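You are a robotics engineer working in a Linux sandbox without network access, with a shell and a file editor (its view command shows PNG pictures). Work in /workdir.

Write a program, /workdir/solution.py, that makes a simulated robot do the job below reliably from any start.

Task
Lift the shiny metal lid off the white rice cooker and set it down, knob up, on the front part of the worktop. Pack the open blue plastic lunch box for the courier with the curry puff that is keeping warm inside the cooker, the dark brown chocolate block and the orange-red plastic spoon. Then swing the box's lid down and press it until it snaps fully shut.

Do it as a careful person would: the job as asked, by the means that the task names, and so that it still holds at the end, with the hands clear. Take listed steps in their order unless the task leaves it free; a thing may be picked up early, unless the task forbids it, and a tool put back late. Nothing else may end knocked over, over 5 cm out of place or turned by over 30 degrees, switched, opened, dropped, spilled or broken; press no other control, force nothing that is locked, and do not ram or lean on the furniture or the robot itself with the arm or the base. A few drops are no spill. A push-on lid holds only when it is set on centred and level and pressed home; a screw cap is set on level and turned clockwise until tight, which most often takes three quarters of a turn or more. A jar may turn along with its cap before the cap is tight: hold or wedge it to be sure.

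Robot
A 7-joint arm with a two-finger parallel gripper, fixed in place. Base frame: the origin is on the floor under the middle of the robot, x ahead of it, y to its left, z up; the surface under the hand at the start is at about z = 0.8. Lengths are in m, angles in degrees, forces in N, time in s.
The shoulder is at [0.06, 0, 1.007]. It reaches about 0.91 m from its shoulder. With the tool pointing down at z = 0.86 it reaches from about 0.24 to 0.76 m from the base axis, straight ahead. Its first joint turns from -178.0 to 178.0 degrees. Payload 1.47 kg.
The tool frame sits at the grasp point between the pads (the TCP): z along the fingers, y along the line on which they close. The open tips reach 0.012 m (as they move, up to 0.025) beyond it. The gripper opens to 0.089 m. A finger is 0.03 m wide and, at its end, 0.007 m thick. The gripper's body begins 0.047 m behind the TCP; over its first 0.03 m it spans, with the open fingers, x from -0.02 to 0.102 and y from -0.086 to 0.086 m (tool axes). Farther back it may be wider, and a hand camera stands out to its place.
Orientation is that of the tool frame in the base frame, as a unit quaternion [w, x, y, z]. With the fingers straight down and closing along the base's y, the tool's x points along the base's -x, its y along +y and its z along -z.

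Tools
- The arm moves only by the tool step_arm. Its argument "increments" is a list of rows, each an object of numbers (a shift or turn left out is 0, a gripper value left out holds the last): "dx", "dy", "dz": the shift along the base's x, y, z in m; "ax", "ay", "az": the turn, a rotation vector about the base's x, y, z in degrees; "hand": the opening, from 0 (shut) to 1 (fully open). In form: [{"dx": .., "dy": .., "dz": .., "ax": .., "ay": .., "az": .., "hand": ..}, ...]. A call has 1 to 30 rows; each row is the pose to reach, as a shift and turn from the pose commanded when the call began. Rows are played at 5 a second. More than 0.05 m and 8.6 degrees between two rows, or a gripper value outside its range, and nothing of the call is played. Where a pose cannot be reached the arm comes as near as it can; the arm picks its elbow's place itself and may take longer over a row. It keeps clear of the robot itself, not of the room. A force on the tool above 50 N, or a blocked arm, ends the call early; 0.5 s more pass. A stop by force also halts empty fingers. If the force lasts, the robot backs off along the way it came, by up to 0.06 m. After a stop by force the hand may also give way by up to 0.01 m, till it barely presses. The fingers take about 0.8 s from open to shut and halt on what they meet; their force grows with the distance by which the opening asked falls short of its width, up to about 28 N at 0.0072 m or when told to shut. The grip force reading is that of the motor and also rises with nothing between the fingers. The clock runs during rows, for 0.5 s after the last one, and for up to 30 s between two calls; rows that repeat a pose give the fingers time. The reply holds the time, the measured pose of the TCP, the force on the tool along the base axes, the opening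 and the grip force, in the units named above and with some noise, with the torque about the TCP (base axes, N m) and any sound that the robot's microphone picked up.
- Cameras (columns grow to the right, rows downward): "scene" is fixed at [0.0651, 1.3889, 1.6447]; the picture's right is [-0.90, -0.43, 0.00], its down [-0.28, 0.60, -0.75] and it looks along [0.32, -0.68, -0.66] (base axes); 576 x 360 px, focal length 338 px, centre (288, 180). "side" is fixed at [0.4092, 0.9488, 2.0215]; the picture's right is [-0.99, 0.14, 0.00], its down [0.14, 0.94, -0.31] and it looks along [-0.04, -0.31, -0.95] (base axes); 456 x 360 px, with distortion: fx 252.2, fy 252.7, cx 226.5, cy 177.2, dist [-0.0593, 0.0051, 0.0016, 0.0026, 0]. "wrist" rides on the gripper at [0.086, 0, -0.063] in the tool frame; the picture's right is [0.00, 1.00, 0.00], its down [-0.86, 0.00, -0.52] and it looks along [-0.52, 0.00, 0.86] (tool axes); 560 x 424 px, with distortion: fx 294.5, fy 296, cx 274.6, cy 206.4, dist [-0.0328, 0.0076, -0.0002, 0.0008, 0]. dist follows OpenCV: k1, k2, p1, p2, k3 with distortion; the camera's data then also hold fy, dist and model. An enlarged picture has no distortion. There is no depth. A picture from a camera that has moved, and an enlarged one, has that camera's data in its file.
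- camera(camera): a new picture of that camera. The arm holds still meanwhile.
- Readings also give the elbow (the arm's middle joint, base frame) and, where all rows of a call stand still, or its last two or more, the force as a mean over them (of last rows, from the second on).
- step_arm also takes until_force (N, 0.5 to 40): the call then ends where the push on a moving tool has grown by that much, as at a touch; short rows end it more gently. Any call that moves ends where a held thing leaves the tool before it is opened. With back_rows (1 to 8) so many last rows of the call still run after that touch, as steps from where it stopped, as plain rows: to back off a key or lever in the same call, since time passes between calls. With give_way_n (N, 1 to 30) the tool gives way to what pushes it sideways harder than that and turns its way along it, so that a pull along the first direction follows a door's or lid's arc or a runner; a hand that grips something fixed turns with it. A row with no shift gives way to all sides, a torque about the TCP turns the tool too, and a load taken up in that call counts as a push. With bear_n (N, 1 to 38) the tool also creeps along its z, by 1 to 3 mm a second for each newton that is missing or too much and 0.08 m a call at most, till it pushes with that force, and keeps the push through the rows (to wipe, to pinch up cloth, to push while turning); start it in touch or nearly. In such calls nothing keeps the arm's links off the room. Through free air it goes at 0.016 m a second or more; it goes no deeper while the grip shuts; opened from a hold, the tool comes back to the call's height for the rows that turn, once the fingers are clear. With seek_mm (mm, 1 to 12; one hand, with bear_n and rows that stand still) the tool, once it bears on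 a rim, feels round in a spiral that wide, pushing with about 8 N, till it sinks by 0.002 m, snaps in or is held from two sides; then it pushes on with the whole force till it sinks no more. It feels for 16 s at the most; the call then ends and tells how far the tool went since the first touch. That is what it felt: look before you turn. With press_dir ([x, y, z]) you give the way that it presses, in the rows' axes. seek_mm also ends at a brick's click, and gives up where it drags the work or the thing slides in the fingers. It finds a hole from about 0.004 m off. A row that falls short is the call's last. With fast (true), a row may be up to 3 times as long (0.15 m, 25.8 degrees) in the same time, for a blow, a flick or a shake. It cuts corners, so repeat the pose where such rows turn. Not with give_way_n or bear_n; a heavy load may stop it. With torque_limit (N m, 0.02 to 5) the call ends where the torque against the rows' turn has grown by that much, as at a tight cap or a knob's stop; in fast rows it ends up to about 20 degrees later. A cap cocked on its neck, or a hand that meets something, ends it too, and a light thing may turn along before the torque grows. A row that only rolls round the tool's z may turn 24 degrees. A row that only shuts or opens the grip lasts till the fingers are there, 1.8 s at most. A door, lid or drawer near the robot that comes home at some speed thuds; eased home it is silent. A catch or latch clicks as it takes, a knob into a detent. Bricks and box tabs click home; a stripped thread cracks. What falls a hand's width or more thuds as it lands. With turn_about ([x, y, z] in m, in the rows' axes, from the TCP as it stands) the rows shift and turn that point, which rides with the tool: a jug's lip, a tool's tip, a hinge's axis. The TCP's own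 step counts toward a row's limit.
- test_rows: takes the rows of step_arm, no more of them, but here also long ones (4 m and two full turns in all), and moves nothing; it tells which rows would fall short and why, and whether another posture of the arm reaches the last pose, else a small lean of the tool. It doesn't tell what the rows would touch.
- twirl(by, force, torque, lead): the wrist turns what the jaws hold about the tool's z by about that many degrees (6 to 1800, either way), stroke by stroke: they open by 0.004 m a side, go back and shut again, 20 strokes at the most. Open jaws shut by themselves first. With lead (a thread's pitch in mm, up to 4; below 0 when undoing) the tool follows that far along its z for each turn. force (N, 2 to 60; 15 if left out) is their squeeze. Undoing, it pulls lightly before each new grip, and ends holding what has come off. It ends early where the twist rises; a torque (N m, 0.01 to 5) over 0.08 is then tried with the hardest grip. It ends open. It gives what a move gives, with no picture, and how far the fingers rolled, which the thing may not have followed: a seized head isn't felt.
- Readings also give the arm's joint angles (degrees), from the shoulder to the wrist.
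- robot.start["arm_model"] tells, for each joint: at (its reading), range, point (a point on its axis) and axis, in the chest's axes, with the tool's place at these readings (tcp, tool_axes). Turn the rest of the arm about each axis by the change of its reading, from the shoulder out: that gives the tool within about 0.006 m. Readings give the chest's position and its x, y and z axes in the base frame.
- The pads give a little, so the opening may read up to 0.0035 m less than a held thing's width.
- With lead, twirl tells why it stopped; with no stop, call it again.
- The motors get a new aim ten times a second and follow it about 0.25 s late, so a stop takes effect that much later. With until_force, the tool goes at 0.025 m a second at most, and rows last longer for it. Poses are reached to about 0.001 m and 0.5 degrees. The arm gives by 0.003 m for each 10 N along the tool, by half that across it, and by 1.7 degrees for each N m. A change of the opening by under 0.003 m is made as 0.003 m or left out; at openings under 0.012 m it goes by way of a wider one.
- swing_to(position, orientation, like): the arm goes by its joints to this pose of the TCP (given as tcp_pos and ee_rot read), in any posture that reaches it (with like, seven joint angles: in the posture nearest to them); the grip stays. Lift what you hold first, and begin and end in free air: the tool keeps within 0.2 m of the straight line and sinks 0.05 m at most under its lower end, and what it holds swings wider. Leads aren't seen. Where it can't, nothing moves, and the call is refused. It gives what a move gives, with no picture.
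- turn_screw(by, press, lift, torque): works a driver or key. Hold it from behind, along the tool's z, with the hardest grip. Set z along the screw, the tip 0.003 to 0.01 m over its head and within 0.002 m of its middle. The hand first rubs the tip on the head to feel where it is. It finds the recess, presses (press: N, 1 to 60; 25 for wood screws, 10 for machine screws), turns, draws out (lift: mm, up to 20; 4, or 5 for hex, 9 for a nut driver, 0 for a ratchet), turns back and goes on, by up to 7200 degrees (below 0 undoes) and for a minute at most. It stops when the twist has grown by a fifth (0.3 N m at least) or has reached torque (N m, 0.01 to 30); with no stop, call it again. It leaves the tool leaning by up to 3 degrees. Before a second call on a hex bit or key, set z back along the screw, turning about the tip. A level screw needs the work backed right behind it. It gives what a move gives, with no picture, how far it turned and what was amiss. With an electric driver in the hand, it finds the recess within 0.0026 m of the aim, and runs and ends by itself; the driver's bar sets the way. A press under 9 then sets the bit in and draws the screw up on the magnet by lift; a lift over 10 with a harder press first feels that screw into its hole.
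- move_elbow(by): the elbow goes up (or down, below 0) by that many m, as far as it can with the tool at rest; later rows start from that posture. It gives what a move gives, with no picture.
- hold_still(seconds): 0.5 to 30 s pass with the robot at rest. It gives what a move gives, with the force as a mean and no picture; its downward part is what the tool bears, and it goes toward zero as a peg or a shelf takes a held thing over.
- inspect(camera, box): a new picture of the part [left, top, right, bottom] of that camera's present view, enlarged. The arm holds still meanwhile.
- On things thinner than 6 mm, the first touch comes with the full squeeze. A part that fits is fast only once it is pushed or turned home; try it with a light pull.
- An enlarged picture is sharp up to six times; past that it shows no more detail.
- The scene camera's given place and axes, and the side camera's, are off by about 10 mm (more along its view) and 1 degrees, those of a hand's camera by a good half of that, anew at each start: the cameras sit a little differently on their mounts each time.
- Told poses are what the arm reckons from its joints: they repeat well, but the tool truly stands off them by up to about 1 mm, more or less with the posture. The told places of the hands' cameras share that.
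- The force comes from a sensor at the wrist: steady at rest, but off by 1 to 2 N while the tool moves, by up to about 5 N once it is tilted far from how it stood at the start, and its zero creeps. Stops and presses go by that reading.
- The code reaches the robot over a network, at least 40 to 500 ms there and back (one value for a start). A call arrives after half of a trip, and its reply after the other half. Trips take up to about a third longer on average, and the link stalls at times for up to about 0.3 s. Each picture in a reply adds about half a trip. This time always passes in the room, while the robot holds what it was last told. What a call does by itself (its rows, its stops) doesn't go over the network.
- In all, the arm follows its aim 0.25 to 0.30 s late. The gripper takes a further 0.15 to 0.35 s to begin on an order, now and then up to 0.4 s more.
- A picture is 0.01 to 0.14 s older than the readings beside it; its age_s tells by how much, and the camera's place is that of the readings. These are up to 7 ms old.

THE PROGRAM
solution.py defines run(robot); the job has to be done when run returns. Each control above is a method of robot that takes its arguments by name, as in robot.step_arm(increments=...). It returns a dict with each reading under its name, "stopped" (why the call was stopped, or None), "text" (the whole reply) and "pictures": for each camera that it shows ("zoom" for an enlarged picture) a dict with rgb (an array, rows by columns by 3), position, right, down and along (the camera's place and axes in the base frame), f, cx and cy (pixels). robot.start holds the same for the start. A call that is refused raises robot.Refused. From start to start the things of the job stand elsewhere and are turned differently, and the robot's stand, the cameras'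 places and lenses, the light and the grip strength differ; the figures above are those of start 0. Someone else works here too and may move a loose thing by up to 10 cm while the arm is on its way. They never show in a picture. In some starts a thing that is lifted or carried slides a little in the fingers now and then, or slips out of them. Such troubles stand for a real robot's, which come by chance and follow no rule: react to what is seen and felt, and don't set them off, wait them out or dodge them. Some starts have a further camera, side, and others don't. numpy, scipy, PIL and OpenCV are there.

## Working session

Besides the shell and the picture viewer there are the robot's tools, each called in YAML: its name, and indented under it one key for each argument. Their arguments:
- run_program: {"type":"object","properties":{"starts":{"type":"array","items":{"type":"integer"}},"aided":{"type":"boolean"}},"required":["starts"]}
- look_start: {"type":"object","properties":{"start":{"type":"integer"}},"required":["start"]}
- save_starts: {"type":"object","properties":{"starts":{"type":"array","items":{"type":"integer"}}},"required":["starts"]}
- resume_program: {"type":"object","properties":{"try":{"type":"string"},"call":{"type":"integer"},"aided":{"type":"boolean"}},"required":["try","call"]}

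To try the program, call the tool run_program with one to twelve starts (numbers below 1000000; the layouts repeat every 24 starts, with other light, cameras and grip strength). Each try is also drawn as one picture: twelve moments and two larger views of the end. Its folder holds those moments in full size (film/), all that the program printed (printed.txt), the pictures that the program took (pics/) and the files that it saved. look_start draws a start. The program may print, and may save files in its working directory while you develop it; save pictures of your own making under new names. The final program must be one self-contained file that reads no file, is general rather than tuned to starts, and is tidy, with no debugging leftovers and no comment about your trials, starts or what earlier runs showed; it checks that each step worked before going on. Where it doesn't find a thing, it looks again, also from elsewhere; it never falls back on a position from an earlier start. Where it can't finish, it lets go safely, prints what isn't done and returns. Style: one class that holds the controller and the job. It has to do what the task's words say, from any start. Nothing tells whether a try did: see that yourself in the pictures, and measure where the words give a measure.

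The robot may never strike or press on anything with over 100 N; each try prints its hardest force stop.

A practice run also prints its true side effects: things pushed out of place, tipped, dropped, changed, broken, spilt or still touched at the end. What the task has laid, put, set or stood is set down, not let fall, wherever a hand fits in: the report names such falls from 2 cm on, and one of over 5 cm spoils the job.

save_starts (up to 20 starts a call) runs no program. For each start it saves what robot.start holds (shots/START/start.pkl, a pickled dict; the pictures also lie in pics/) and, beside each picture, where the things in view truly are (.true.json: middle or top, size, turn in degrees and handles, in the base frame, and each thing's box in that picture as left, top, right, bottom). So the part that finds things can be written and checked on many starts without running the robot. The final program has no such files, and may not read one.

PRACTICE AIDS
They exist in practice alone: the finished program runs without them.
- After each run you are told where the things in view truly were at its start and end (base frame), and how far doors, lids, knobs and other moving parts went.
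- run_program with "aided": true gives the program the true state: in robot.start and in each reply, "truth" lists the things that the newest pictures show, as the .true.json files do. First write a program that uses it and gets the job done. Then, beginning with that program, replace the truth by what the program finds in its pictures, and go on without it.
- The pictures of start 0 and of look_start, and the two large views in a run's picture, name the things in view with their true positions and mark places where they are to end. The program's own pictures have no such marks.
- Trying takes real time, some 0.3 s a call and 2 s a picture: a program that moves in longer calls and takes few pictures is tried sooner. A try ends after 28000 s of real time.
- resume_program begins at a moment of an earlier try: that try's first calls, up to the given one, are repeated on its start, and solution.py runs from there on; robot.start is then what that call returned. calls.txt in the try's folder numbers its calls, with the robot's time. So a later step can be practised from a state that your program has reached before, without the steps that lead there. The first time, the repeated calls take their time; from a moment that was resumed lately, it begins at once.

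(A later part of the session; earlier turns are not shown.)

View /workdir/v/a.png

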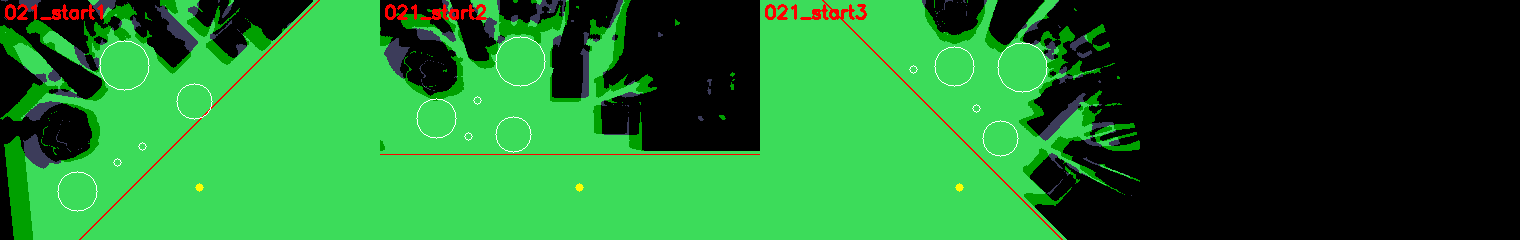

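run_program:
  starts: [0,3,4,5,6,7,8,9,10,11,12,13]

```text
start 0: the program ran to its end; ended at 260 s after 120 calls; force stops 0; side effects: none; picture: runs/022_start0/film.png
truly, at the start (base frame, m): rice cooker lid middle [0.69, 0.295, 0.982], turned -135.0 degrees; worktop top [0.4, 0.63, 0.8], turned 180.0 degrees; lunch box top [0.315, 0.314, 0.804], turned -126.0 degrees; chocolate block middle [0.273, 0.489, 0.81], turned -83.0 degrees; soup spoon middle [0.311, 0.701, 0.803], turned -48.0 degrees; lunch box lid middle [0.405, 0.248, 0.91], turned to 105.0 degrees (shut 0.0, open 105.0); lunch box middle [0.315, 0.314, 0.821], turned -126.0 degrees; cook lever middle [0.598, 0.387, 0.871], turned to -0.0 degrees (shut 0.0, open 16.0); canister lid middle [0.735, 0.49, 1.045], turned 180.0 degrees; mixer whisk middle [0.547, 0.05, 1.078], turned to -0.0 degrees (shut 0.0, open 360.0); rice cooker pot middle [0.69, 0.295, 0.899], turned -135.0 degrees; rice cooker middle [0.687, 0.298, 0.875], turned -135.0 degrees
truly, at the end (base frame, m): rice cooker lid middle [0.46, 0.561, 0.828], turned -16.0 degrees; worktop top [0.4, 0.63, 0.8], turned 180.0 degrees; lunch box top [0.32, 0.315, 0.804], turned -128.0 degrees; chocolate block middle [0.335, 0.368, 0.814], turned -5.0 degrees; soup spoon middle [0.35, 0.306, 0.807], turned 54.0 degrees; lunch box lid middle [0.318, 0.317, 0.867], turned to -0.0 degrees (shut 0.0, open 105.0); lunch box middle [0.32, 0.315, 0.821], turned -128.0 degrees; cook lever middle [0.598, 0.387, 0.871], turned to -0.0 degrees (shut 0.0, open 16.0); mixer whisk middle [0.547, 0.05, 1.078], turned to -0.0 degrees (shut 0.0, open 360.0); rice cooker pot middle [0.69, 0.295, 0.899], turned -135.0 degrees
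truly, parts that move: lunch box lid turns from 0 (shut) to 105 (open) degrees: 105 at the start, -0 to 105 on the way, -0 at the end; cook lever turns from 0 (shut) to 16 (open) degrees: -0 at the start, -0 to -0 on the way, -0 at the end; mixer whisk turns from 0 (shut) to 360 (open) degrees: -0 at the start, -0 to -0 on the way, -0 at the end; water temperature dial turns from 0 (shut) to 240 (open) degrees: 0 at the start, 0 to 0 on the way, 0 at the end; dispenser tap turns from 0 (shut) to 60 (open) degrees: 0 at the start, 0 to 0 on the way, 0 at the end; mixer head turns from 0 (shut) to 52 (open) degrees: 52 at the start, 52 to 52 on the way, 52 at the end; pot cupboard right door turns from 0 (shut) to 92 (open) degrees: 0 at the start, 0 to 0 on the way, 0 at the end; pot cupboard left door turns from 0 (shut) to 92 (open) degrees: 0 at the start, 0 to 0 on the way, 0 at the end
The lunch box is packed and shut.
kn=14 li=9 grcu=26 pacu=1 grch=6 pach=0 grsp=14 pasp=6 sw=0 cpu 37 t 260

start 3: the program ran to its end; ended at 337 s after 156 calls; force stops 1, the hardest at 50 N; side effects: none; picture: runs/022_start3/film.png
truly, at the start (base frame, m): rice cooker lid middle [0.661, -0.315, 0.982], turned 180.0 degrees; worktop top [0.693, 0.127, 0.8], turned 135.0 degrees; lunch box top [0.305, -0.206, 0.804], turned -74.0 degrees; chocolate block middle [0.655, 0.228, 0.81], turned -141.0 degrees; soup spoon middle [0.453, -0.083, 0.803], turned 172.0 degrees; lunch box lid middle [0.412, -0.175, 0.91], turned to 105.0 degrees (shut 0.0, open 105.0); mixer whisk middle [0.387, -0.387, 1.078], turned to -0.0 degrees (shut 0.0, open 360.0); lunch box middle [0.305, -0.206, 0.821], turned -74.0 degrees
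truly, at the end (base frame, m): rice cooker lid middle [0.67, 0.024, 0.828], turned -150.0 degrees; worktop top [0.693, 0.127, 0.8], turned 135.0 degrees; lunch box top [0.306, -0.207, 0.804], turned -74.0 degrees; chocolate block middle [0.271, -0.165, 0.814], turned -123.0 degrees; soup spoon middle [0.335, -0.199, 0.807], turned -74.0 degrees; lunch box lid middle [0.303, -0.208, 0.867], turned to -0.0 degrees (shut 0.0, open 105.0); mixer whisk middle [0.387, -0.387, 1.078], turned to -0.0 degrees (shut 0.0, open 360.0); lunch box middle [0.306, -0.207, 0.821], turned -74.0 degrees; mixer head middle [0.516, -0.516, 1.142], turned to 52.0 degrees (shut 0.0, open 52.0); stand mixer middle [0.46, -0.46, 0.924], turned -135.0 degrees; rice cooker cord middle [0.576, -0.394, 0.812]; cook lever middle [0.661, -0.185, 0.871], turned to -0.0 degrees (shut 0.0, open 16.0); rice cooker pot middle [0.661, -0.315, 0.899], turned 180.0 degrees
truly, parts that move: lunch box lid turns from 0 (shut) to 105 (open) degrees: 105 at the start, -0 to 105 on the way, -0 at the end; mixer whisk turns from 0 (shut) to 360 (open) degrees: -0 at the start, -0 to -0 on the way, -0 at the end; water temperature dial turns from 0 (shut) to 240 (open) degrees: 0 at the start, 0 to 0 on the way, 0 at the end; mixer head turns from 0 (shut) to 52 (open) degrees: 52 at the start, 52 to 52 on the way, 52 at the end; cook lever turns from 0 (shut) to 16 (open) degrees: -0 at the start, -0 to -0 on the way, -0 at the end
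pack: stopped in row 3: the held thing left the tool; the commanded pose is now the measured one
pack: stopped in row 3: the force on the tool passed its limit at 50 N (the readings are from after the stop); the commanded pose is now the measured one
The lunch box is packed and shut.
kn=1 li=1 grcu=19 pacu=0 grch=6 pach=0 grsp=2 grsp=2 grsp=2 pasp=0 sw=0 cpu 44 t 337

start 4: the program ran to its end; ended at 285 s after 129 calls; force stops 0; side effects: none; picture: runs/022_start4/film.png
truly, at the start (base frame, m): rice cooker lid middle [0.69, 0.245, 0.982], turned -135.0 degrees; worktop top [0.4, 0.58, 0.8], turned 180.0 degrees; lunch box top [0.369, 0.251, 0.804], turned 158.0 degrees; chocolate block middle [0.56, 0.466, 0.81], turned -108.0 degrees; soup spoon middle [0.282, 0.578, 0.803], turned 61.0 degrees; lunch box lid middle [0.328, 0.147, 0.91], turned to 105.0 degrees (shut 0.0, open 105.0); lunch box middle [0.369, 0.251, 0.821], turned 158.0 degrees; cook lever middle [0.598, 0.337, 0.871], turned to -0.0 degrees (shut 0.0, open 16.0)
truly, at the end (base frame, m): rice cooker lid middle [0.418, 0.714, 0.828], turned -73.0 degrees; worktop top [0.4, 0.58, 0.8], turned 180.0 degrees; lunch box top [0.369, 0.251, 0.804], turned 158.0 degrees; chocolate block middle [0.422, 0.253, 0.814], turned -63.0 degrees; soup spoon middle [0.359, 0.225, 0.807], turned 159.0 degrees; lunch box lid middle [0.37, 0.253, 0.867], turned to -0.0 degrees (shut 0.0, open 105.0); lunch box middle [0.369, 0.251, 0.821], turned 158.0 degrees; cook lever middle [0.598, 0.337, 0.871], turned to -0.0 degrees (shut 0.0, open 16.0); mixer whisk middle [0.547, 0.0, 1.078], turned to -0.0 degrees (shut 0.0, open 360.0); rice cooker pot middle [0.69, 0.245,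 0.899], turned -135.0 degrees; rice cooker middle [0.687, 0.248, 0.875], turned -135.0 degrees; canister lid middle [0.735, 0.44, 1.045], turned 180.0 degrees; green canister middle [0.735, 0.44, 0.92], turned 180.0 degrees; rice cooker cord middle [0.686, 0.128, 0.812]; mango middle [0.63, 0.584, 0.837], turned 165.0 degrees; mango middle [0.621, 0.626, 0.888], turned -160.0 degrees
truly, parts that move: lunch box lid turns from 0 (shut) to 105 (open) degrees: 105 at the start, -0 to 105 on the way, -0 at the end; cook lever turns from 0 (shut) to 16 (open) degrees: -0 at the start, -0 to -0 on the way, -0 at the end; mixer whisk turns from 0 (shut) to 360 (open) degrees: -0 at the start, -0 to -0 on the way, -0 at the end; water temperature dial turns from 0 (shut) to 240 (open) degrees: 0 at the start, 0 to 0 on the way, 0 at the end; mixer head turns from 0 (shut) to 52 (open) degrees: 52 at the start, 52 to 52 on the way, 52 at the end; pot cupboard right door turns from 0 (shut) to 92 (open) degrees: 0 at the start, 0 to 0 on the way, 0 at the end; pot cupboard left door turns from 0 (shut) to 92 (open) degrees: 0 at the start, 0 to 0 on the way, 0 at the end; cutlery unit top drawer slides from 0 (shut) to 380 (open) mm: 0 at the start, 0 to 0 on the way, 0 at the end
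The lunch box is packed and shut.
kn=13 li=9 grcu=22 pacu=0 grch=7 pach=0 grsp=2 pasp=0 sw=0 cpu 37 t 285

start 5: the program ran to its end; ended at 328 s after 136 calls; force stops 0; side effects: none; picture: runs/022_start5/film.png
truly, at the start (base frame, m): rice cooker lid middle [0.74, 0.245, 0.982], turned -135.0 degrees; worktop top [0.45, 0.58, 0.8], turned 180.0 degrees; lunch box top [0.367, 0.22, 0.804], turned -134.0 degrees; chocolate block middle [0.359, 0.402, 0.81], turned 62.0 degrees; soup spoon middle [0.361, 0.548, 0.803], turned -179.0 degrees; lunch box lid middle [0.447, 0.142, 0.91], turned to 105.0 degrees (shut 0.0, open 105.0); lunch box middle [0.367, 0.22, 0.821], turned -134.0 degrees
truly, at the end (base frame, m): rice cooker lid middle [0.4, 0.72, 0.828], turned -70.0 degrees; worktop top [0.45, 0.58, 0.8], turned 180.0 degrees; lunch box top [0.368, 0.22, 0.804], turned -134.0 degrees; chocolate block middle [0.387, 0.271, 0.814], turned 132.0 degrees; soup spoon middle [0.385, 0.207, 0.807], turned -124.0 degrees; lunch box lid middle [0.366, 0.222, 0.867], turned to -0.0 degrees (shut 0.0, open 105.0); lunch box middle [0.368, 0.22, 0.821], turned -134.0 degrees; mixer whisk middle [0.597, 0.0, 1.078], turned to -0.0 degrees (shut 0.0, open 360.0); cook lever middle [0.648, 0.337, 0.871], turned to -0.0 degrees (shut 0.0, open 16.0); rice cooker pot middle [0.74, 0.245, 0.899], turned -135.0 degrees; rice cooker middle [0.737, 0.248, 0.875], turned -135.0 degrees
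truly, parts that move: lunch box lid turns from 0 (shut) to 105 (open) degrees: 105 at the start, -0 to 105 on the way, -0 at the end; mixer whisk turns from 0 (shut) to 360 (open) degrees: -0 at the start, -0 to -0 on the way, -0 at the end; water temperature dial turns from 0 (shut) to 240 (open) degrees: 0 at the start, 0 to 0 on the way, 0 at the end; dispenser tap turns from 0 (shut) to 60 (open) degrees: 0 at the start, 0 to 0 on the way, 0 at the end; mixer head turns from 0 (shut) to 52 (open) degrees: 52 at the start, 52 to 52 on the way, 52 at the end; cook lever turns from 0 (shut) to 16 (open) degrees: -0 at the start, -0 to -0 on the way, -0 at the end; pot cupboard left door turns from 0 (shut) to 92 (open) degrees: 0 at the start, 0 to 0 on the way, 0 at the end; cutlery unit top drawer slides from 0 (shut) to 380 (open) mm: 0 at the start, 0 to 0 on the way, 0 at the end
pack: lost the spoon
The lunch box is packed and shut.
kn=11 li=7 grcu=23 pacu=2 grch=6 grch=6 pach=0 grsp=2 pasp=3 grsp=2 pasp=3 sw=0 cpu 46 t 328

start 6: the program ran to its end; ended at 409 s after 185 calls; force stops 0; side effects: none; picture: runs/022_start6/film.png
truly, at the start (base frame, m): rice cooker lid middle [0.69, -0.155, 0.982], turned -135.0 degrees; worktop top [0.4, 0.18, 0.8], turned 180.0 degrees; lunch box top [0.368, -0.279, 0.804], turned -71.0 degrees; chocolate block middle [0.368, 0.083, 0.81], turned -78.0 degrees; soup spoon middle [0.342, 0.207, 0.803], turned 159.0 degrees; lunch box lid middle [0.474, -0.243, 0.91], turned to 105.0 degrees (shut 0.0, open 105.0); cook lever middle [0.598, -0.063, 0.871], turned to -0.0 degrees (shut 0.0, open 16.0); mixer whisk middle [0.547, -0.4, 1.078], turned to -0.0 degrees (shut 0.0, open 360.0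); canister lid middle [0.735, 0.04, 1.045], turned 180.0 degrees; lunch box middle [0.368, -0.279, 0.821], turned -71.0 degrees; rice cooker pot middle [0.69, -0.155, 0.899], turned -135.0 degrees; rice cooker middle [0.687, -0.152, 0.875], turned -135.0 degrees; green canister middle [0.735, 0.04, 0.92], turned 180.0 degrees; cumin jar middle [0.83, -0.09, 1.11], turned -118.0 degrees
truly, at the end (base frame, m): rice cooker lid middle [0.395, 0.404, 0.828], turned -91.0 degrees; worktop top [0.4, 0.18, 0.8], turned 180.0 degrees; lunch box top [0.371, -0.282, 0.804], turned -71.0 degrees; chocolate block middle [0.369, -0.334, 0.814], turned 45.0 degrees; soup spoon middle [0.394, -0.273, 0.807], turned 98.0 degrees; lunch box lid middle [0.369, -0.283, 0.867], turned to -0.0 degrees (shut 0.0, open 105.0); lunch box middle [0.371, -0.282, 0.821], turned -71.0 degrees; mixer whisk middle [0.547, -0.4, 1.078], turned to -0.0 degrees (shut 0.0, open 360.0); water temperature dial middle [0.355, -0.64, 1.165], turned to 0.0 degrees (shut 0.0, open 240.0); dispenser tap middle [0.402, -0.64, 1.231], turned to 0.0 degrees (shut 0.0, open 60.0); cook lever middle [0.598, -0.063, 0.871], turned to -0.0 degrees (shut 0.0, open 16.0); rice cooker pot middle [0.69, -0.155, 0.899], turned -135.0 degrees; mixer head middle [0.729, -0.4, 1.142], turned to 52.0 degrees (shut 0.0, open 52.0); rice cooker cord middle [0.686, -0.271, 0.812]; rice cooker middle [0.687, -0.152, 0.875], turned -135.0 degrees; stand mixer middle [0.65, -0.4, 0.924], turned -90.0 degrees
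truly, parts that move: lunch box lid turns from 0 (shut) to 105 (open) degrees: 105 at the start, -0 to 105 on the way, -0 at the end; cook lever turns from 0 (shut) to 16 (open) degrees: -0 at the start, -0 to -0 on the way, -0 at the end; mixer whisk turns from 0 (shut) to 360 (open) degrees: -0 at the start, -0 to -0 on the way, -0 at the end; mixer head turns from 0 (shut) to 52 (open) degrees: 52 at the start, 52 to 52 on the way, 52 at the end; pot cupboard left door turns from 0 (shut) to 92 (open) degrees: 0 at the start, 0 to 0 on the way, 0 at the end; pot cupboard right door turns from 0 (shut) to 92 (open) degrees: 0 at the start, 0 to 0 on the way, 0 at the end; cutlery unit top drawer slides from 0 (shut) to 380 (open) mm: 0 at the start, 0 to 0 on the way, 0 at the end; water temperature dial turns from 0 (shut) to 240 (open) degrees: 0 at the start, 0 to 0 on the way, 0 at the end
pack: the hand met something over the curry puff
pack: stopped in row 13: the held thing left the tool; the commanded pose is now the measured one
pack: lost the spoon
The lunch box is packed and shut.
kn=6 li=6 grcu=19 grcu=39 grcu=50 pacu=0 grcu=8 pacu=0 grch=6 pach=0 grsp=2 pasp=2 grsp=53 grsp=53 pasp=2 sw=0 cpu 53 t 409

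start 7: the program ran to its end; ended at 362 s after 164 calls; force stops 0; side effects: water dispenser dial is still touched; picture: runs/022_start7/film.png
truly, at the start (base frame, m): rice cooker lid middle [0.74, 0.245, 0.982], turned -135.0 degrees; worktop top [0.45, 0.58, 0.8], turned 180.0 degrees; lunch box top [0.388, 0.178, 0.804], turned -84.0 degrees; chocolate block middle [0.467, 0.386, 0.81], turned -13.0 degrees; soup spoon middle [0.369, 0.615, 0.803], turned -76.0 degrees; lunch box lid middle [0.499, 0.189, 0.91], turned to 105.0 degrees (shut 0.0, open 105.0); mixer whisk middle [0.597, 0.0, 1.078], turned to -0.0 degrees (shut 0.0, open 360.0); lunch box middle [0.388, 0.178, 0.821], turned -84.0 degrees; mixer head middle [0.779, 0.0, 1.142], turned to 52.0 degrees (shut 0.0, open 52.0); water temperature dial middle [0.405, -0.24, 1.165], turned to 0.0 degrees (shut 0.0, open 240.0); dispenser tap middle [0.452, -0.24, 1.231], turned to 0.0 degrees (shut 0.0, open 60.0); cook lever middle [0.648, 0.337, 0.871], turned to -0.0 degrees (shut 0.0, open 16.0); rice cooker pot middle [0.74, 0.245, 0.899], turned -135.0 degrees; stand mixer middle [0.7, 0.0, 0.924], turned -90.0 degrees; rice cooker middle [0.737, 0.248, 0.875], turned -135.0 degrees; rice cooker cord middle [0.736, 0.128, 0.812]
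truly, at the end (base frame, m): rice cooker lid middle [0.514, 0.521, 0.828], turned -131.0 degrees; worktop top [0.45, 0.58, 0.8], turned 180.0 degrees; curry puff middle [0.373, 0.141, 0.815], turned 90.0 degrees; lunch box top [0.388, 0.178, 0.804], turned -84.0 degrees; chocolate block middle [0.467, 0.386, 0.81], turned -13.0 degrees; soup spoon middle [0.369, 0.615, 0.803], turned -76.0 degrees; lunch box lid middle [0.499, 0.189, 0.91], turned to 105.0 degrees (shut 0.0, open 105.0); water temperature dial middle [0.405, -0.24, 1.165], turned to -0.0 degrees (shut 0.0, open 240.0); dispenser tap middle [0.452, -0.24, 1.231], turned to 0.0 degrees (shut 0.0, open 60.0); mixer whisk middle [0.597, 0.0, 1.078], turned to -0.0 degrees (shut 0.0, open 360.0); plastic strainer middle [0.54, -0.635, 1.092], turned 180.0 degrees; cutlery unit top drawer middle [0.508, -0.08, 0.612], slid to 0.0 (shut 0.0, open 0.38)
truly, parts that move: lunch box lid turns from 0 (shut) to 105 (open) degrees: 105 at the start, 105 to 105 on the way, 105 at the end; mixer whisk turns from 0 (shut) to 360 (open) degrees: -0 at the start, -0 to -0 on the way, -0 at the end; mixer head turns from 0 (shut) to 52 (open) degrees: 52 at the start, 52 to 52 on the way, 52 at the end; water temperature dial turns from 0 (shut) to 240 (open) degrees: 0 at the start, 0 to 0 on the way, -0 at the end; dispenser tap turns from 0 (shut) to 60 (open) degrees: 0 at the start, 0 to 0 on the way, 0 at the end; cook lever turns from 0 (shut) to 16 (open) degrees: -0 at the start, -0 to -0 on the way, -0 at the end; cutlery unit top drawer slides from 0 (shut) to 380 (open) mm: 0 at the start, 0 to 0 on the way, 0 at the end
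pack: cannot find the chocolate
pack: cannot find the chocolate
pack: stopped in row 10: the arm was blocked (hand on something outside); the commanded pose is now the measured one
pack: stopped in row 4: the arm was blocked (hand on something outside); the commanded pose is now the measured one
pack: stopped in row 4: the arm was blocked (hand on something outside); the commanded pose is now the measured one
pack: stopped in row 3: the arm was blocked (hand on something outside); the commanded pose is now the measured one
pack: stopped in row 4: the arm was blocked (hand on something outside); the commanded pose is now the measured one
pack: stopped in row 3: the arm was blocked (hand on something outside); the commanded pose is now the measured one
Giving up: stopped in row 3: the arm was blocked (hand on something outside); the commanded pose is now the measured one
Not done: pack the chocolate, pack the spoon, shut the box
kn=17 li=13 grcu=20 pacu=0 grch=6 grch=6 grch=6 grch=202 grch=202 grch=202 grch=202 grch=202 grch=202 cpu 52 t 362

start 8: the program ran to its end; ended at 338 s after 138 calls; force stops 0; side effects: none; picture: runs/022_start8/film.png
truly, at the start (base frame, m): rice cooker lid middle [0.69, 0.195, 0.982], turned -135.0 degrees; worktop top [0.4, 0.53, 0.8], turned 180.0 degrees; lunch box top [0.368, 0.102, 0.804], turned 7.0 degrees; chocolate block middle [0.432, 0.362, 0.81], turned -73.0 degrees; soup spoon middle [0.447, 0.541, 0.803], turned 84.0 degrees; lunch box lid middle [0.355, 0.213, 0.91], turned to 105.0 degrees (shut 0.0, open 105.0)
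truly, at the end (base frame, m): rice cooker lid middle [0.349, 0.74, 0.828], turned -64.0 degrees; worktop top [0.4, 0.53, 0.8], turned 180.0 degrees; lunch box top [0.37, 0.103, 0.804], turned 7.0 degrees; chocolate block middle [0.324, 0.078, 0.814], turned 53.0 degrees; soup spoon middle [0.367, 0.13, 0.807], turned 7.0 degrees; lunch box lid middle [0.37, 0.1, 0.867], turned to -0.0 degrees (shut 0.0, open 105.0); mixer whisk middle [0.547, -0.05, 1.078], turned to -0.0 degrees (shut 0.0, open 360.0); lunch box middle [0.37, 0.103, 0.821], turned 7.0 degrees; cook lever middle [0.598, 0.287, 0.871], turned to -0.0 degrees (shut 0.0, open 16.0); mixer head middle [0.729, -0.05, 1.142], turned to 52.0 degrees (shut 0.0, open 52.0); rice cooker pot middle [0.69, 0.195, 0.899], turned -135.0 degrees; rice cooker cord middle [0.686, 0.078, 0.812]; rice cooker middle [0.687, 0.198, 0.875], turned -135.0 degrees; stand mixer middle [0.65, -0.05, 0.924], turned -90.0 degrees; mixer speed dial middle [0.755, -0.129, 0.93], turned to 0.0 degrees (shut 0.0, open 120.0)
truly, parts that move: lunch box lid turns from 0 (shut) to 105 (open) degrees: 105 at the start, -0 to 105 on the way, -0 at the end; mixer whisk turns from 0 (shut) to 360 (open) degrees: -0 at the start, -0 to -0 on the way, -0 at the end; mixer head turns from 0 (shut) to 52 (open) degrees: 52 at the start, 52 to 52 on the way, 52 at the end; cook lever turns from 0 (shut) to 16 (open) degrees: -0 at the start, -0 to -0 on the way, -0 at the end; mixer speed dial turns from 0 (shut) to 120 (open) degrees: 0 at the start, 0 to 0 on the way, 0 at the end
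pack: stopped in row 8: the held thing left the tool; the commanded pose is now the measured one
The lunch box is packed and shut.
kn=12 li=8 grcu=19 pacu=0 grch=6 pach=0 grch=6 pach=0 grsp=2 pasp=0 sw=0 cpu 44 t 338

start 9: the program ran to its end; ended at 263 s after 115 calls; force stops 0; side effects: none; picture: runs/022_start9/film.png
truly, at the start (base frame, m): rice cooker lid middle [0.69, 0.245, 0.982], turned -135.0 degrees; worktop top [0.4, 0.58, 0.8], turned 180.0 degrees; lunch box top [0.306, 0.241, 0.804], turned 87.0 degrees; chocolate block middle [0.538, 0.481, 0.81], turned 0.0 degrees; soup spoon middle [0.397, 0.575, 0.803], turned -43.0 degrees; lunch box lid middle [0.194, 0.246, 0.91], turned to 105.0 degrees (shut 0.0, open 105.0); mixer whisk middle [0.547, 0.0, 1.078], turned to -0.0 degrees (shut 0.0, open 360.0); lunch box middle [0.306, 0.241, 0.821], turned 87.0 degrees; cook lever middle [0.598, 0.337, 0.871], turned to -0.0 degrees (shut 0.0, open 16.0); canister lid middle [0.735, 0.44, 1.045], turned 180.0 degrees; mixer head middle [0.729, 0.0, 1.142], turned to 52.0 degrees (shut 0.0, open 52.0)
truly, at the end (base frame, m): rice cooker lid middle [0.349, 0.74, 0.828], turned -68.0 degrees; worktop top [0.4, 0.58, 0.8], turned 180.0 degrees; lunch box top [0.306, 0.241, 0.804], turned 87.0 degrees; chocolate block middle [0.324, 0.193, 0.814], turned -53.0 degrees; soup spoon middle [0.279, 0.241, 0.807], turned 87.0 degrees; lunch box lid middle [0.309, 0.241, 0.867], turned to -0.0 degrees (shut 0.0, open 105.0); lunch box middle [0.306, 0.241, 0.821], turned 87.0 degrees; mixer whisk middle [0.547, 0.0, 1.078], turned to -0.0 degrees (shut 0.0, open 360.0); cook lever middle [0.598, 0.337, 0.871], turned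 to -0.0 degrees (shut 0.0, open 16.0); rice cooker pot middle [0.69, 0.245, 0.899], turned -135.0 degrees; rice cooker middle [0.687, 0.248, 0.875], turned -135.0 degrees; rice cooker cord middle [0.686, 0.129, 0.812]; canister lid middle [0.735, 0.44, 1.045], turned 180.0 degrees; green canister middle [0.735, 0.44, 0.92], turned 180.0 degrees
truly, parts that move: lunch box lid turns from 0 (shut) to 105 (open) degrees: 105 at the start, -0 to 105 on the way, -0 at the end; mixer whisk turns from 0 (shut) to 360 (open) degrees: -0 at the start, -0 to -0 on the way, -0 at the end; cook lever turns from 0 (shut) to 16 (open) degrees: -0 at the start, -0 to -0 on the way, -0 at the end; mixer head turns from 0 (shut) to 52 (open) degrees: 52 at the start, 52 to 52 on the way, 52 at the end; pot cupboard left door turns from 0 (shut) to 92 (open) degrees: 0 at the start, 0 to 0 on the way, 0 at the end; pot cupboard right door turns from 0 (shut) to 92 (open) degrees: 0 at the start, 0 to 0 on the way, 0 at the end; cutlery unit top drawer slides from 0 (shut) to 380 (open) mm: 0 at the start, 0 to 0 on the way, 0 at the end
The lunch box is packed and shut.
kn=16 li=11 grcu=21 pacu=0 grch=8 pach=0 grsp=3 pasp=0 sw=0 cpu 35 t 263

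start 10: the program ran to its end; ended at 652 s after 233 calls; force stops 0; side effects: green canister/cap is still touched; picture: runs/022_start10/film.png
truly, at the start (base frame, m): rice cooker lid middle [0.74, 0.245, 0.982], turned -135.0 degrees; worktop top [0.45, 0.58, 0.8], turned 180.0 degrees; lunch box top [0.402, 0.173, 0.804], turned -122.0 degrees; chocolate block middle [0.402, 0.392, 0.81], turned 76.0 degrees; soup spoon middle [0.351, 0.621, 0.803], turned 54.0 degrees; lunch box lid middle [0.497, 0.114, 0.91], turned to 105.0 degrees (shut 0.0, open 105.0); mixer whisk middle [0.597, 0.0, 1.078], turned to -0.0 degrees (shut 0.0, open 360.0); water temperature dial middle [0.405, -0.24, 1.165], turned to 0.0 degrees (shut 0.0, open 240.0); dispenser tap middle [0.452, -0.24, 1.231], turned to 0.0 degrees (shut 0.0, open 60.0); mixer head middle [0.779, 0.0, 1.142], turned to 52.0 degrees (shut 0.0, open 52.0); lunch box middle [0.402, 0.173, 0.821], turned -122.0 degrees; mixer bowl middle [0.741, -0.255, 1.293], turned -120.0 degrees
truly, at the end (base frame, m): rice cooker lid middle [0.53, 0.37, 0.828], turned -96.0 degrees; worktop top [0.45, 0.58, 0.8], turned 180.0 degrees; curry puff middle [0.407, 0.216, 0.815], turned 67.0 degrees; lunch box top [0.402, 0.173, 0.804], turned -122.0 degrees; chocolate block middle [0.36, 0.143, 0.814], turned -147.0 degrees; soup spoon middle [0.427, 0.158, 0.807], turned 59.0 degrees; lunch box lid middle [0.497, 0.114, 0.91], turned to 105.0 degrees (shut 0.0, open 105.0); canister lid middle [0.788, 0.44, 1.045], turned -175.0 degrees; green canister middle [0.788, 0.44, 0.92], turned -175.0 degrees; oregano jar middle [0.88, 0.365, 1.105], turned -113.0 degrees; cook lever middle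 [0.648, 0.337, 0.871], turned to -0.0 degrees (shut 0.0, open 16.0); cinnamon jar middle [0.88, 0.42, 1.115], turned -122.0 degrees; cumin jar middle [0.88, 0.31, 1.11], turned -118.0 degrees; sea salt jar middle [0.88, 0.475, 1.117], turned -115.0 degrees; rice cooker pot middle [0.743, 0.243, 0.899], turned -138.0 degrees; rice cooker middle [0.737, 0.248, 0.875], turned -135.0 degrees
truly, parts that move: lunch box lid turns from 0 (shut) to 105 (open) degrees: 105 at the start, 105 to 105 on the way, 105 at the end; mixer whisk turns from 0 (shut) to 360 (open) degrees: -0 at the start, -0 to -0 on the way, -0 at the end; water temperature dial turns from 0 (shut) to 240 (open) degrees: 0 at the start, 0 to 0 on the way, 0 at the end; dispenser tap turns from 0 (shut) to 60 (open) degrees: 0 at the start, 0 to 0 on the way, 0 at the end; mixer head turns from 0 (shut) to 52 (open) degrees: 52 at the start, 52 to 52 on the way, 52 at the end; cook lever turns from 0 (shut) to 16 (open) degrees: -0 at the start, -0 to -0 on the way, -0 at the end; cutlery unit top drawer slides from 0 (shut) to 380 (open) mm: 0 at the start, 0 to 0 on the way, 0 at the end; pot cupboard right door turns from 0 (shut) to 92 (open) degrees: 0 at the start, 0 to 0 on the way, 0 at the end
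pack: missed the spoon
pack: could not line up on the curry puff
pack: the arm fell short of its aim
pack: the arm fell short of its aim
pack: the arm fell short of its aim
pack: the arm fell short of its aim
pack: the arm fell short of its aim
pack: the arm fell short of its aim
pack: the arm fell short of its aim
Giving up: the arm fell short of its aim
Not done: pack the curry puff, shut the box
kn=45 li=42 grcu=21 pacu=0 grch=7 grch=30 pach=0 grsp=2 grsp=9 pasp=1 grcu=55 grcu=55 grcu=20 grcu=15 grcu=54 grcu=19 grcu=92 grcu=193 grcu=146 grcu=300 grcu=300 grcu=300 grcu=300 grcu=300 grcu=300 grcu=300 cpu 118 t 651

start 11: the program ran to its end; ended at 272 s after 123 calls; force stops 0; side effects: none; picture: runs/022_start11/film.png
truly, at the start (base frame, m): rice cooker lid middle [0.69, 0.295, 0.982], turned -135.0 degrees; worktop top [0.4, 0.63, 0.8], turned 180.0 degrees; lunch box top [0.283, 0.117, 0.804], turned -84.0 degrees; chocolate block middle [0.436, 0.61, 0.81], turned 49.0 degrees; soup spoon middle [0.315, 0.628, 0.803], turned -121.0 degrees; lunch box lid middle [0.394, 0.128, 0.91], turned to 105.0 degrees (shut 0.0, open 105.0); mixer whisk middle [0.547, 0.05, 1.078], turned to -0.0 degrees (shut 0.0, open 360.0); lunch box middle [0.283, 0.117, 0.821], turned -84.0 degrees; mixer head middle [0.729, 0.05, 1.142], turned to 52.0 degrees (shut 0.0, open 52.0); mixer bowl middle [0.691, -0.205, 1.293], turned -120.0 degrees
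truly, at the end (base frame, m): rice cooker lid middle [0.403, 0.403, 0.828], turned -41.0 degrees; worktop top [0.4, 0.63, 0.8], turned 180.0 degrees; lunch box top [0.285, 0.118, 0.804], turned -85.0 degrees; chocolate block middle [0.259, 0.164, 0.814], turned 142.0 degrees; soup spoon middle [0.314, 0.119, 0.807], turned -84.0 degrees; lunch box lid middle [0.282, 0.117, 0.867], turned to -0.0 degrees (shut 0.0, open 105.0); lunch box middle [0.285, 0.118, 0.821], turned -85.0 degrees; mixer whisk middle [0.547, 0.05, 1.078], turned to -0.0 degrees (shut 0.0, open 360.0); dispenser tap middle [0.402, -0.19, 1.231], turned to 0.0 degrees (shut 0.0, open 60.0)
truly, parts that move: lunch box lid turns from 0 (shut) to 105 (open) degrees: 105 at the start, -0 to 105 on the way, -0 at the end; mixer whisk turns from 0 (shut) to 360 (open) degrees: -0 at the start, -0 to -0 on the way, -0 at the end; mixer head turns from 0 (shut) to 52 (open) degrees: 52 at the start, 52 to 52 on the way, 52 at the end; dispenser tap turns from 0 (shut) to 60 (open) degrees: 0 at the start, 0 to 0 on the way, 0 at the end; water temperature dial turns from 0 (shut) to 240 (open) degrees: 0 at the start, 0 to 0 on the way, 0 at the end; cook lever turns from 0 (shut) to 16 (open) degrees: -0 at the start, -0 to -0 on the way, -0 at the end; cutlery unit top drawer slides from 0 (shut) to 380 (open) mm: 0 at the start, 0 to 0 on the way, 0 at the end; pot cupboard left door turns from 0 (shut) to 92 (open) degrees: 0 at the start, 0 to 0 on the way, 0 at the end
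The lunch box is packed and shut.
kn=7 li=3 grcu=19 pacu=0 grch=8 pach=0 grsp=2 pasp=0 sw=0 cpu 36 t 272

start 12: the program ran to its end; ended at 308 s after 139 calls; force stops 0; side effects: none; picture: runs/022_start12/film.png
truly, at the start (base frame, m): rice cooker lid middle [0.69, 0.245, 0.982], turned -135.0 degrees; worktop top [0.4, 0.58, 0.8], turned 180.0 degrees; lunch box top [0.352, 0.385, 0.804], turned 113.0 degrees; chocolate block middle [0.272, 0.562, 0.81], turned 41.0 degrees; soup spoon middle [0.398, 0.64, 0.803], turned -146.0 degrees; lunch box lid middle [0.249, 0.342, 0.91], turned to 105.0 degrees (shut 0.0, open 105.0); lunch box middle [0.352, 0.385, 0.821], turned 113.0 degrees; cook lever middle [0.598, 0.337, 0.871], turned to -0.0 degrees (shut 0.0, open 16.0)
truly, at the end (base frame, m): rice cooker lid middle [0.405, 0.136, 0.828], turned -137.0 degrees; worktop top [0.4, 0.58, 0.8], turned 180.0 degrees; lunch box top [0.353, 0.385, 0.804], turned 113.0 degrees; chocolate block middle [0.353, 0.436, 0.814], turned -42.0 degrees; soup spoon middle [0.327, 0.375, 0.807], turned 109.0 degrees; lunch box lid middle [0.355, 0.386, 0.867], turned to -0.0 degrees (shut 0.0, open 105.0); lunch box middle [0.353, 0.385, 0.821], turned 113.0 degrees; cook lever middle [0.598, 0.337, 0.871], turned to -0.0 degrees (shut 0.0, open 16.0); canister lid middle [0.735, 0.44, 1.045], turned 180.0 degrees; mango middle [0.621, 0.626, 0.888], turned -160.0 degrees; mango middle [0.629, 0.584, 0.837], turned 165.0 degrees; green canister middle [0.735, 0.44, 0.92], turned 180.0 degrees; rice cooker pot middle [0.69, 0.245, 0.899], turned -135.0 degrees; rice cooker middle [0.687, 0.248, 0.875], turned -135.0 degrees; mango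 middle [0.587, 0.679, 0.842], turned -92.0 degrees; blue basin middle [0.625, 0.655, 0.849], turned 180.0 degrees
truly, parts that move: lunch box lid turns from 0 (shut) to 105 (open) degrees: 105 at the start, -0 to 105 on the way, -0 at the end; cook lever turns from 0 (shut) to 16 (open) degrees: -0 at the start, -0 to -0 on the way, -0 at the end; mixer whisk turns from 0 (shut) to 360 (open) degrees: -0 at the start, -0 to -0 on the way, -0 at the end; mixer head turns from 0 (shut) to 52 (open) degrees: 52 at the start, 52 to 52 on the way, 52 at the end; water temperature dial turns from 0 (shut) to 240 (open) degrees: 0 at the start, 0 to 0 on the way, 0 at the end; dispenser tap turns from 0 (shut) to 60 (open) degrees: 0 at the start, 0 to 0 on the way, 0 at the end; pot cupboard left door turns from 0 (shut) to 92 (open) degrees: 0 at the start, 0 to 0 on the way, 0 at the end; pot cupboard right door turns from 0 (shut) to 92 (open) degrees: 0 at the start, 0 to 0 on the way, 0 at the end
move_lid: stopped in row 5: the held thing left the tool; the commanded pose is now the measured one
The lunch box is packed and shut.
kn=12 kn=12 li=7 grcu=26 pacu=0 grch=6 grch=9 grch=10 pach=0 grsp=4 pasp=0 sw=0 cpu 54 t 308

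start 13: the program ran to its end; ended at 274 s after 121 calls; force stops 0; side effects: none; picture: runs/022_start13/film.png
truly, at the start (base frame, m): rice cooker lid middle [0.69, 0.295, 0.982], turned -135.0 degrees; worktop top [0.4, 0.63, 0.8], turned 180.0 degrees; lunch box top [0.284, 0.119, 0.804], turned -83.0 degrees; chocolate block middle [0.244, 0.491, 0.81], turned 94.0 degrees; soup spoon middle [0.265, 0.382, 0.803], turned 131.0 degrees; lunch box lid middle [0.395, 0.132, 0.91], turned to 105.0 degrees (shut 0.0, open 105.0); mixer whisk middle [0.547, 0.05, 1.078], turned to -0.0 degrees (shut 0.0, open 360.0); water temperature dial middle [0.355, -0.19, 1.165], turned to 0.0 degrees (shut 0.0, open 240.0); dispenser tap middle [0.402, -0.19, 1.231], turned to 0.0 degrees (shut 0.0, open 60.0); mixer head middle [0.729, 0.05, 1.142], turned to 52.0 degrees (shut 0.0, open 52.0); lunch box middle [0.284, 0.119, 0.821], turned -83.0 degrees; mixer bowl middle [0.691, -0.205, 1.293], turned -120.0 degrees; mixer speed dial middle [0.755, -0.029, 0.93], turned to 0.0 degrees (shut 0.0, open 120.0); stand mixer middle [0.65, 0.05, 0.924], turned -90.0 degrees
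truly, at the end (base frame, m): rice cooker lid middle [0.421, 0.49, 0.828], turned -140.0 degrees; worktop top [0.4, 0.63, 0.8], turned 180.0 degrees; lunch box top [0.287, 0.12, 0.804], turned -83.0 degrees; chocolate block middle [0.271, 0.068, 0.814], turned -123.0 degrees; soup spoon middle [0.312, 0.123, 0.807], turned 96.0 degrees; lunch box lid middle [0.284, 0.12, 0.867], turned to -0.0 degrees (shut 0.0, open 105.0); lunch box middle [0.287, 0.12, 0.821], turned -83.0 degrees; mixer whisk middle [0.547, 0.05, 1.078], turned to -0.0 degrees (shut 0.0, open 360.0); water temperature dial middle [0.355, -0.19, 1.165], turned to 0.0 degrees (shut 0.0, open 240.0); dispenser tap middle [0.402, -0.19, 1.231], turned to 0.0 degrees (shut 0.0, open 60.0)
truly, parts that move: lunch box lid turns from 0 (shut) to 105 (open) degrees: 105 at the start, -0 to 105 on the way, -0 at the end; mixer whisk turns from 0 (shut) to 360 (open) degrees: -0 at the start, -0 to -0 on the way, -0 at the end; water temperature dial turns from 0 (shut) to 240 (open) degrees: 0 at the start, 0 to 0 on the way, 0 at the end; dispenser tap turns from 0 (shut) to 60 (open) degrees: 0 at the start, 0 to 0 on the way, 0 at the end; mixer head turns from 0 (shut) to 52 (open) degrees: 52 at the start, 52 to 52 on the way, 52 at the end; mixer speed dial turns from 0 (shut) to 120 (open) degrees: 0 at the start, 0 to 0 on the way, 0 at the end; cook lever turns from 0 (shut) to 16 (open) degrees: -0 at the start, -0 to -0 on the way, -0 at the end; cutlery unit top drawer slides from 0 (shut) to 380 (open) mm: 0 at the start, 0 to 0 on the way, 0 at the end
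The lunch box is packed and shut.
kn=18 li=14 grcu=19 pacu=0 grch=6 pach=0 grsp=2 pasp=0 sw=0 cpu 36 t 274
```

```bash
cd /workdir; grep -v "^  t" runs/022_start7/log.txt | grep -v TRAVEL | cut -c1-200 | sed -n '7,90p'
```

```text
PIC 6 spot lid
SEEN lid [0.74  0.245 0.954] 0 0 score 0.97 shown 1.00 None 0.2s
SURVEY [-3.1 -4.8 -1.8] [-0.25 -0.16  0.14] [ 0.02813864 -0.33416104] 0 0.27500000000000013 {'box': ([0.386, 0.178, 0.8], 275), 'chocolate': ([0.253, 0.065, 0.8], 34), 'spoon': ([0.37, 0.61, 0.8], 284
PLAN plan_lid_spot cost 12.8 [0.514 0.517 0.856] r 0.69 yaw,lean [ 20.   7. -19.] 0.4s
PLAN plan_lid_spot cost 13.1 [0.509 0.52  0.857] r 0.69 yaw,lean [-45. -24. -24.] 0.4s
PLAN plan_lid_spot cost 41.8 [0.34  0.429 0.854] r 0.51 yaw,lean [ 0.  0. -6.] 0.4s
PLAN plan_knob_grasp cost 17.0 [0.734 0.245 1.011] r 0.72 yaw,lean [-20. -12. -32.] 1.3s
PIC 7 spot lid
SEEN lid [0.739 0.245 0.954] 0 0 score 0.99 shown 1.00  d 1 0.2s
PIC 8 spot lid
SEEN lid [0.74  0.245 0.954] 0 0 score 0.94 shown 1.00  d 1 0.2s
PLAN plan_lid_spot cost 13.4 [0.509 0.519 0.857] r 0.69 yaw,lean [-45. -24. -24.] 0.4s
PIC 9 spot lid
SEEN lid [0.515 0.521 0.8  ] 0 0 score 0.97 shown 1.00  d 1 0.2s
PIC 10 spot curry puff
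SEEN curry puff [0.7407 0.2371 0.842 ] 180 0 score 0.95 shown 1.00 None 0.2s
PLAN plan_grasp curry puff cost 19.7 [0.744 0.239 0.873] r 0.72 yaw,lean [-20.  -9. -14.] 3.3s
PIC 11 spot curry puff
SEEN curry puff [0.7406 0.2363 0.842 ] 180 0 score 0.95 shown 1.00  d 1 0.2s
PIC 12 spot curry puff
SEEN curry puff [0.7422 0.2358 0.842 ] 180 0 score 0.94 shown 1.00  d 2 0.2s
PLAN plan_packing curry puff cost 0.1 [0.374 0.134 0.836] r 0.34 yaw,lean [-113.  -13.   10.] 2.1s
PIC 13 check box
BOX ok
PLAN plan_grasp chocolate cost 6.5 [0.254 0.066 0.828] r 0.20 yaw,lean [15. -1.  3.] 4.2s
PIC 14 spot chocolate
UNSEEN chocolate
PIC 15 spot chocolate
UNSEEN chocolate
PIC 16 spot chocolate
UNSEEN chocolate
PIC 17 spot chocolate
UNSEEN chocolate
PIC 18 spot chocolate
UNSEEN chocolate
PIC 19 spot chocolate
UNSEEN chocolate
PIC 20 spot chocolate
UNSEEN chocolate
PIC 21 spot chocolate
UNSEEN chocolate
PIC 22 spot chocolate
UNSEEN chocolate
RECOVER RuntimeError: cannot find the chocolate
PLAN plan_grasp chocolate cost 6.5 [0.254 0.066 0.828] r 0.20 yaw,lean [15. -1.  3.] 4.1s
PIC 23 spot chocolate
UNSEEN chocolate
PIC 24 spot chocolate
UNSEEN chocolate
PIC 25 spot chocolate
UNSEEN chocolate
PIC 26 spot chocolate
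UNSEEN chocolate
PIC 27 spot chocolate
UNSEEN chocolate
PIC 28 spot chocolate
UNSEEN chocolate
PIC 29 spot chocolate
UNSEEN chocolate
PIC 30 spot chocolate
UNSEEN chocolate
PIC 31 spot chocolate
UNSEEN chocolate
RECOVER RuntimeError: cannot find the chocolate
PLAN plan_grasp chocolate cost 6.5 [0.254 0.066 0.828] r 0.20 yaw,lean [15. -1.  3.] 4.8s
PIC 32 spot chocolate
UNSEEN chocolate
PIC 33 spot chocolate
UNSEEN chocolate
PIC 34 spot chocolate
SEEN chocolate [ 0.4663 -0.3736  0.8   ] 0 0 score 0.80 shown 0.58 MOVED d 488 0.1s
PLAN plan_grasp chocolate cost 202.0 [ 0.466 -0.365  0.831] r 0.55 yaw,lean [132. -16. -14.] 2.2s
RECOVER RuntimeError: stopped in row 10: the arm was blocked (hand on something outside); the commanded pose is now the measured one
PLAN plan_grasp chocolate cost 202.0 [ 0.466 -0.365  0.831] r 0.55 yaw,lean [132. -16. -14.] 2.1s
RECOVER RuntimeError: stopped in row 4: the arm was blocked (hand on something outside); the commanded pose is now the measured one
PLAN plan_grasp chocolate cost 202.0 [ 0.466 -0.365  0.831] r 0.55 yaw,lean [132. -16. -14.] 2.2s
RECOVER RuntimeError: stopped in row 4: the arm was blocked (hand on something outside); the commanded pose is now the measured one
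PLAN plan_grasp chocolate cost 202.0 [ 0.466 -0.365  0.831] r 0.55 yaw,lean [132. -16. -14.] 2.1s
RECOVER RuntimeError: stopped in row 3: the arm was blocked (hand on something outside); the commanded pose is now the measured one
PLAN plan_grasp chocolate cost 202.0 [ 0.466 -0.365  0.831] r 0.55 yaw,lean [132. -16. -14.] 2.2s
RECOVER RuntimeError: stopped in row 4: the arm was blocked (hand on something outside); the commanded pose is now the measured one
PLAN plan_grasp chocolate cost 202.0 [ 0.466 -0.365  0.831] r 0.55 yaw,lean [132. -16. -14.] 2.4s
```

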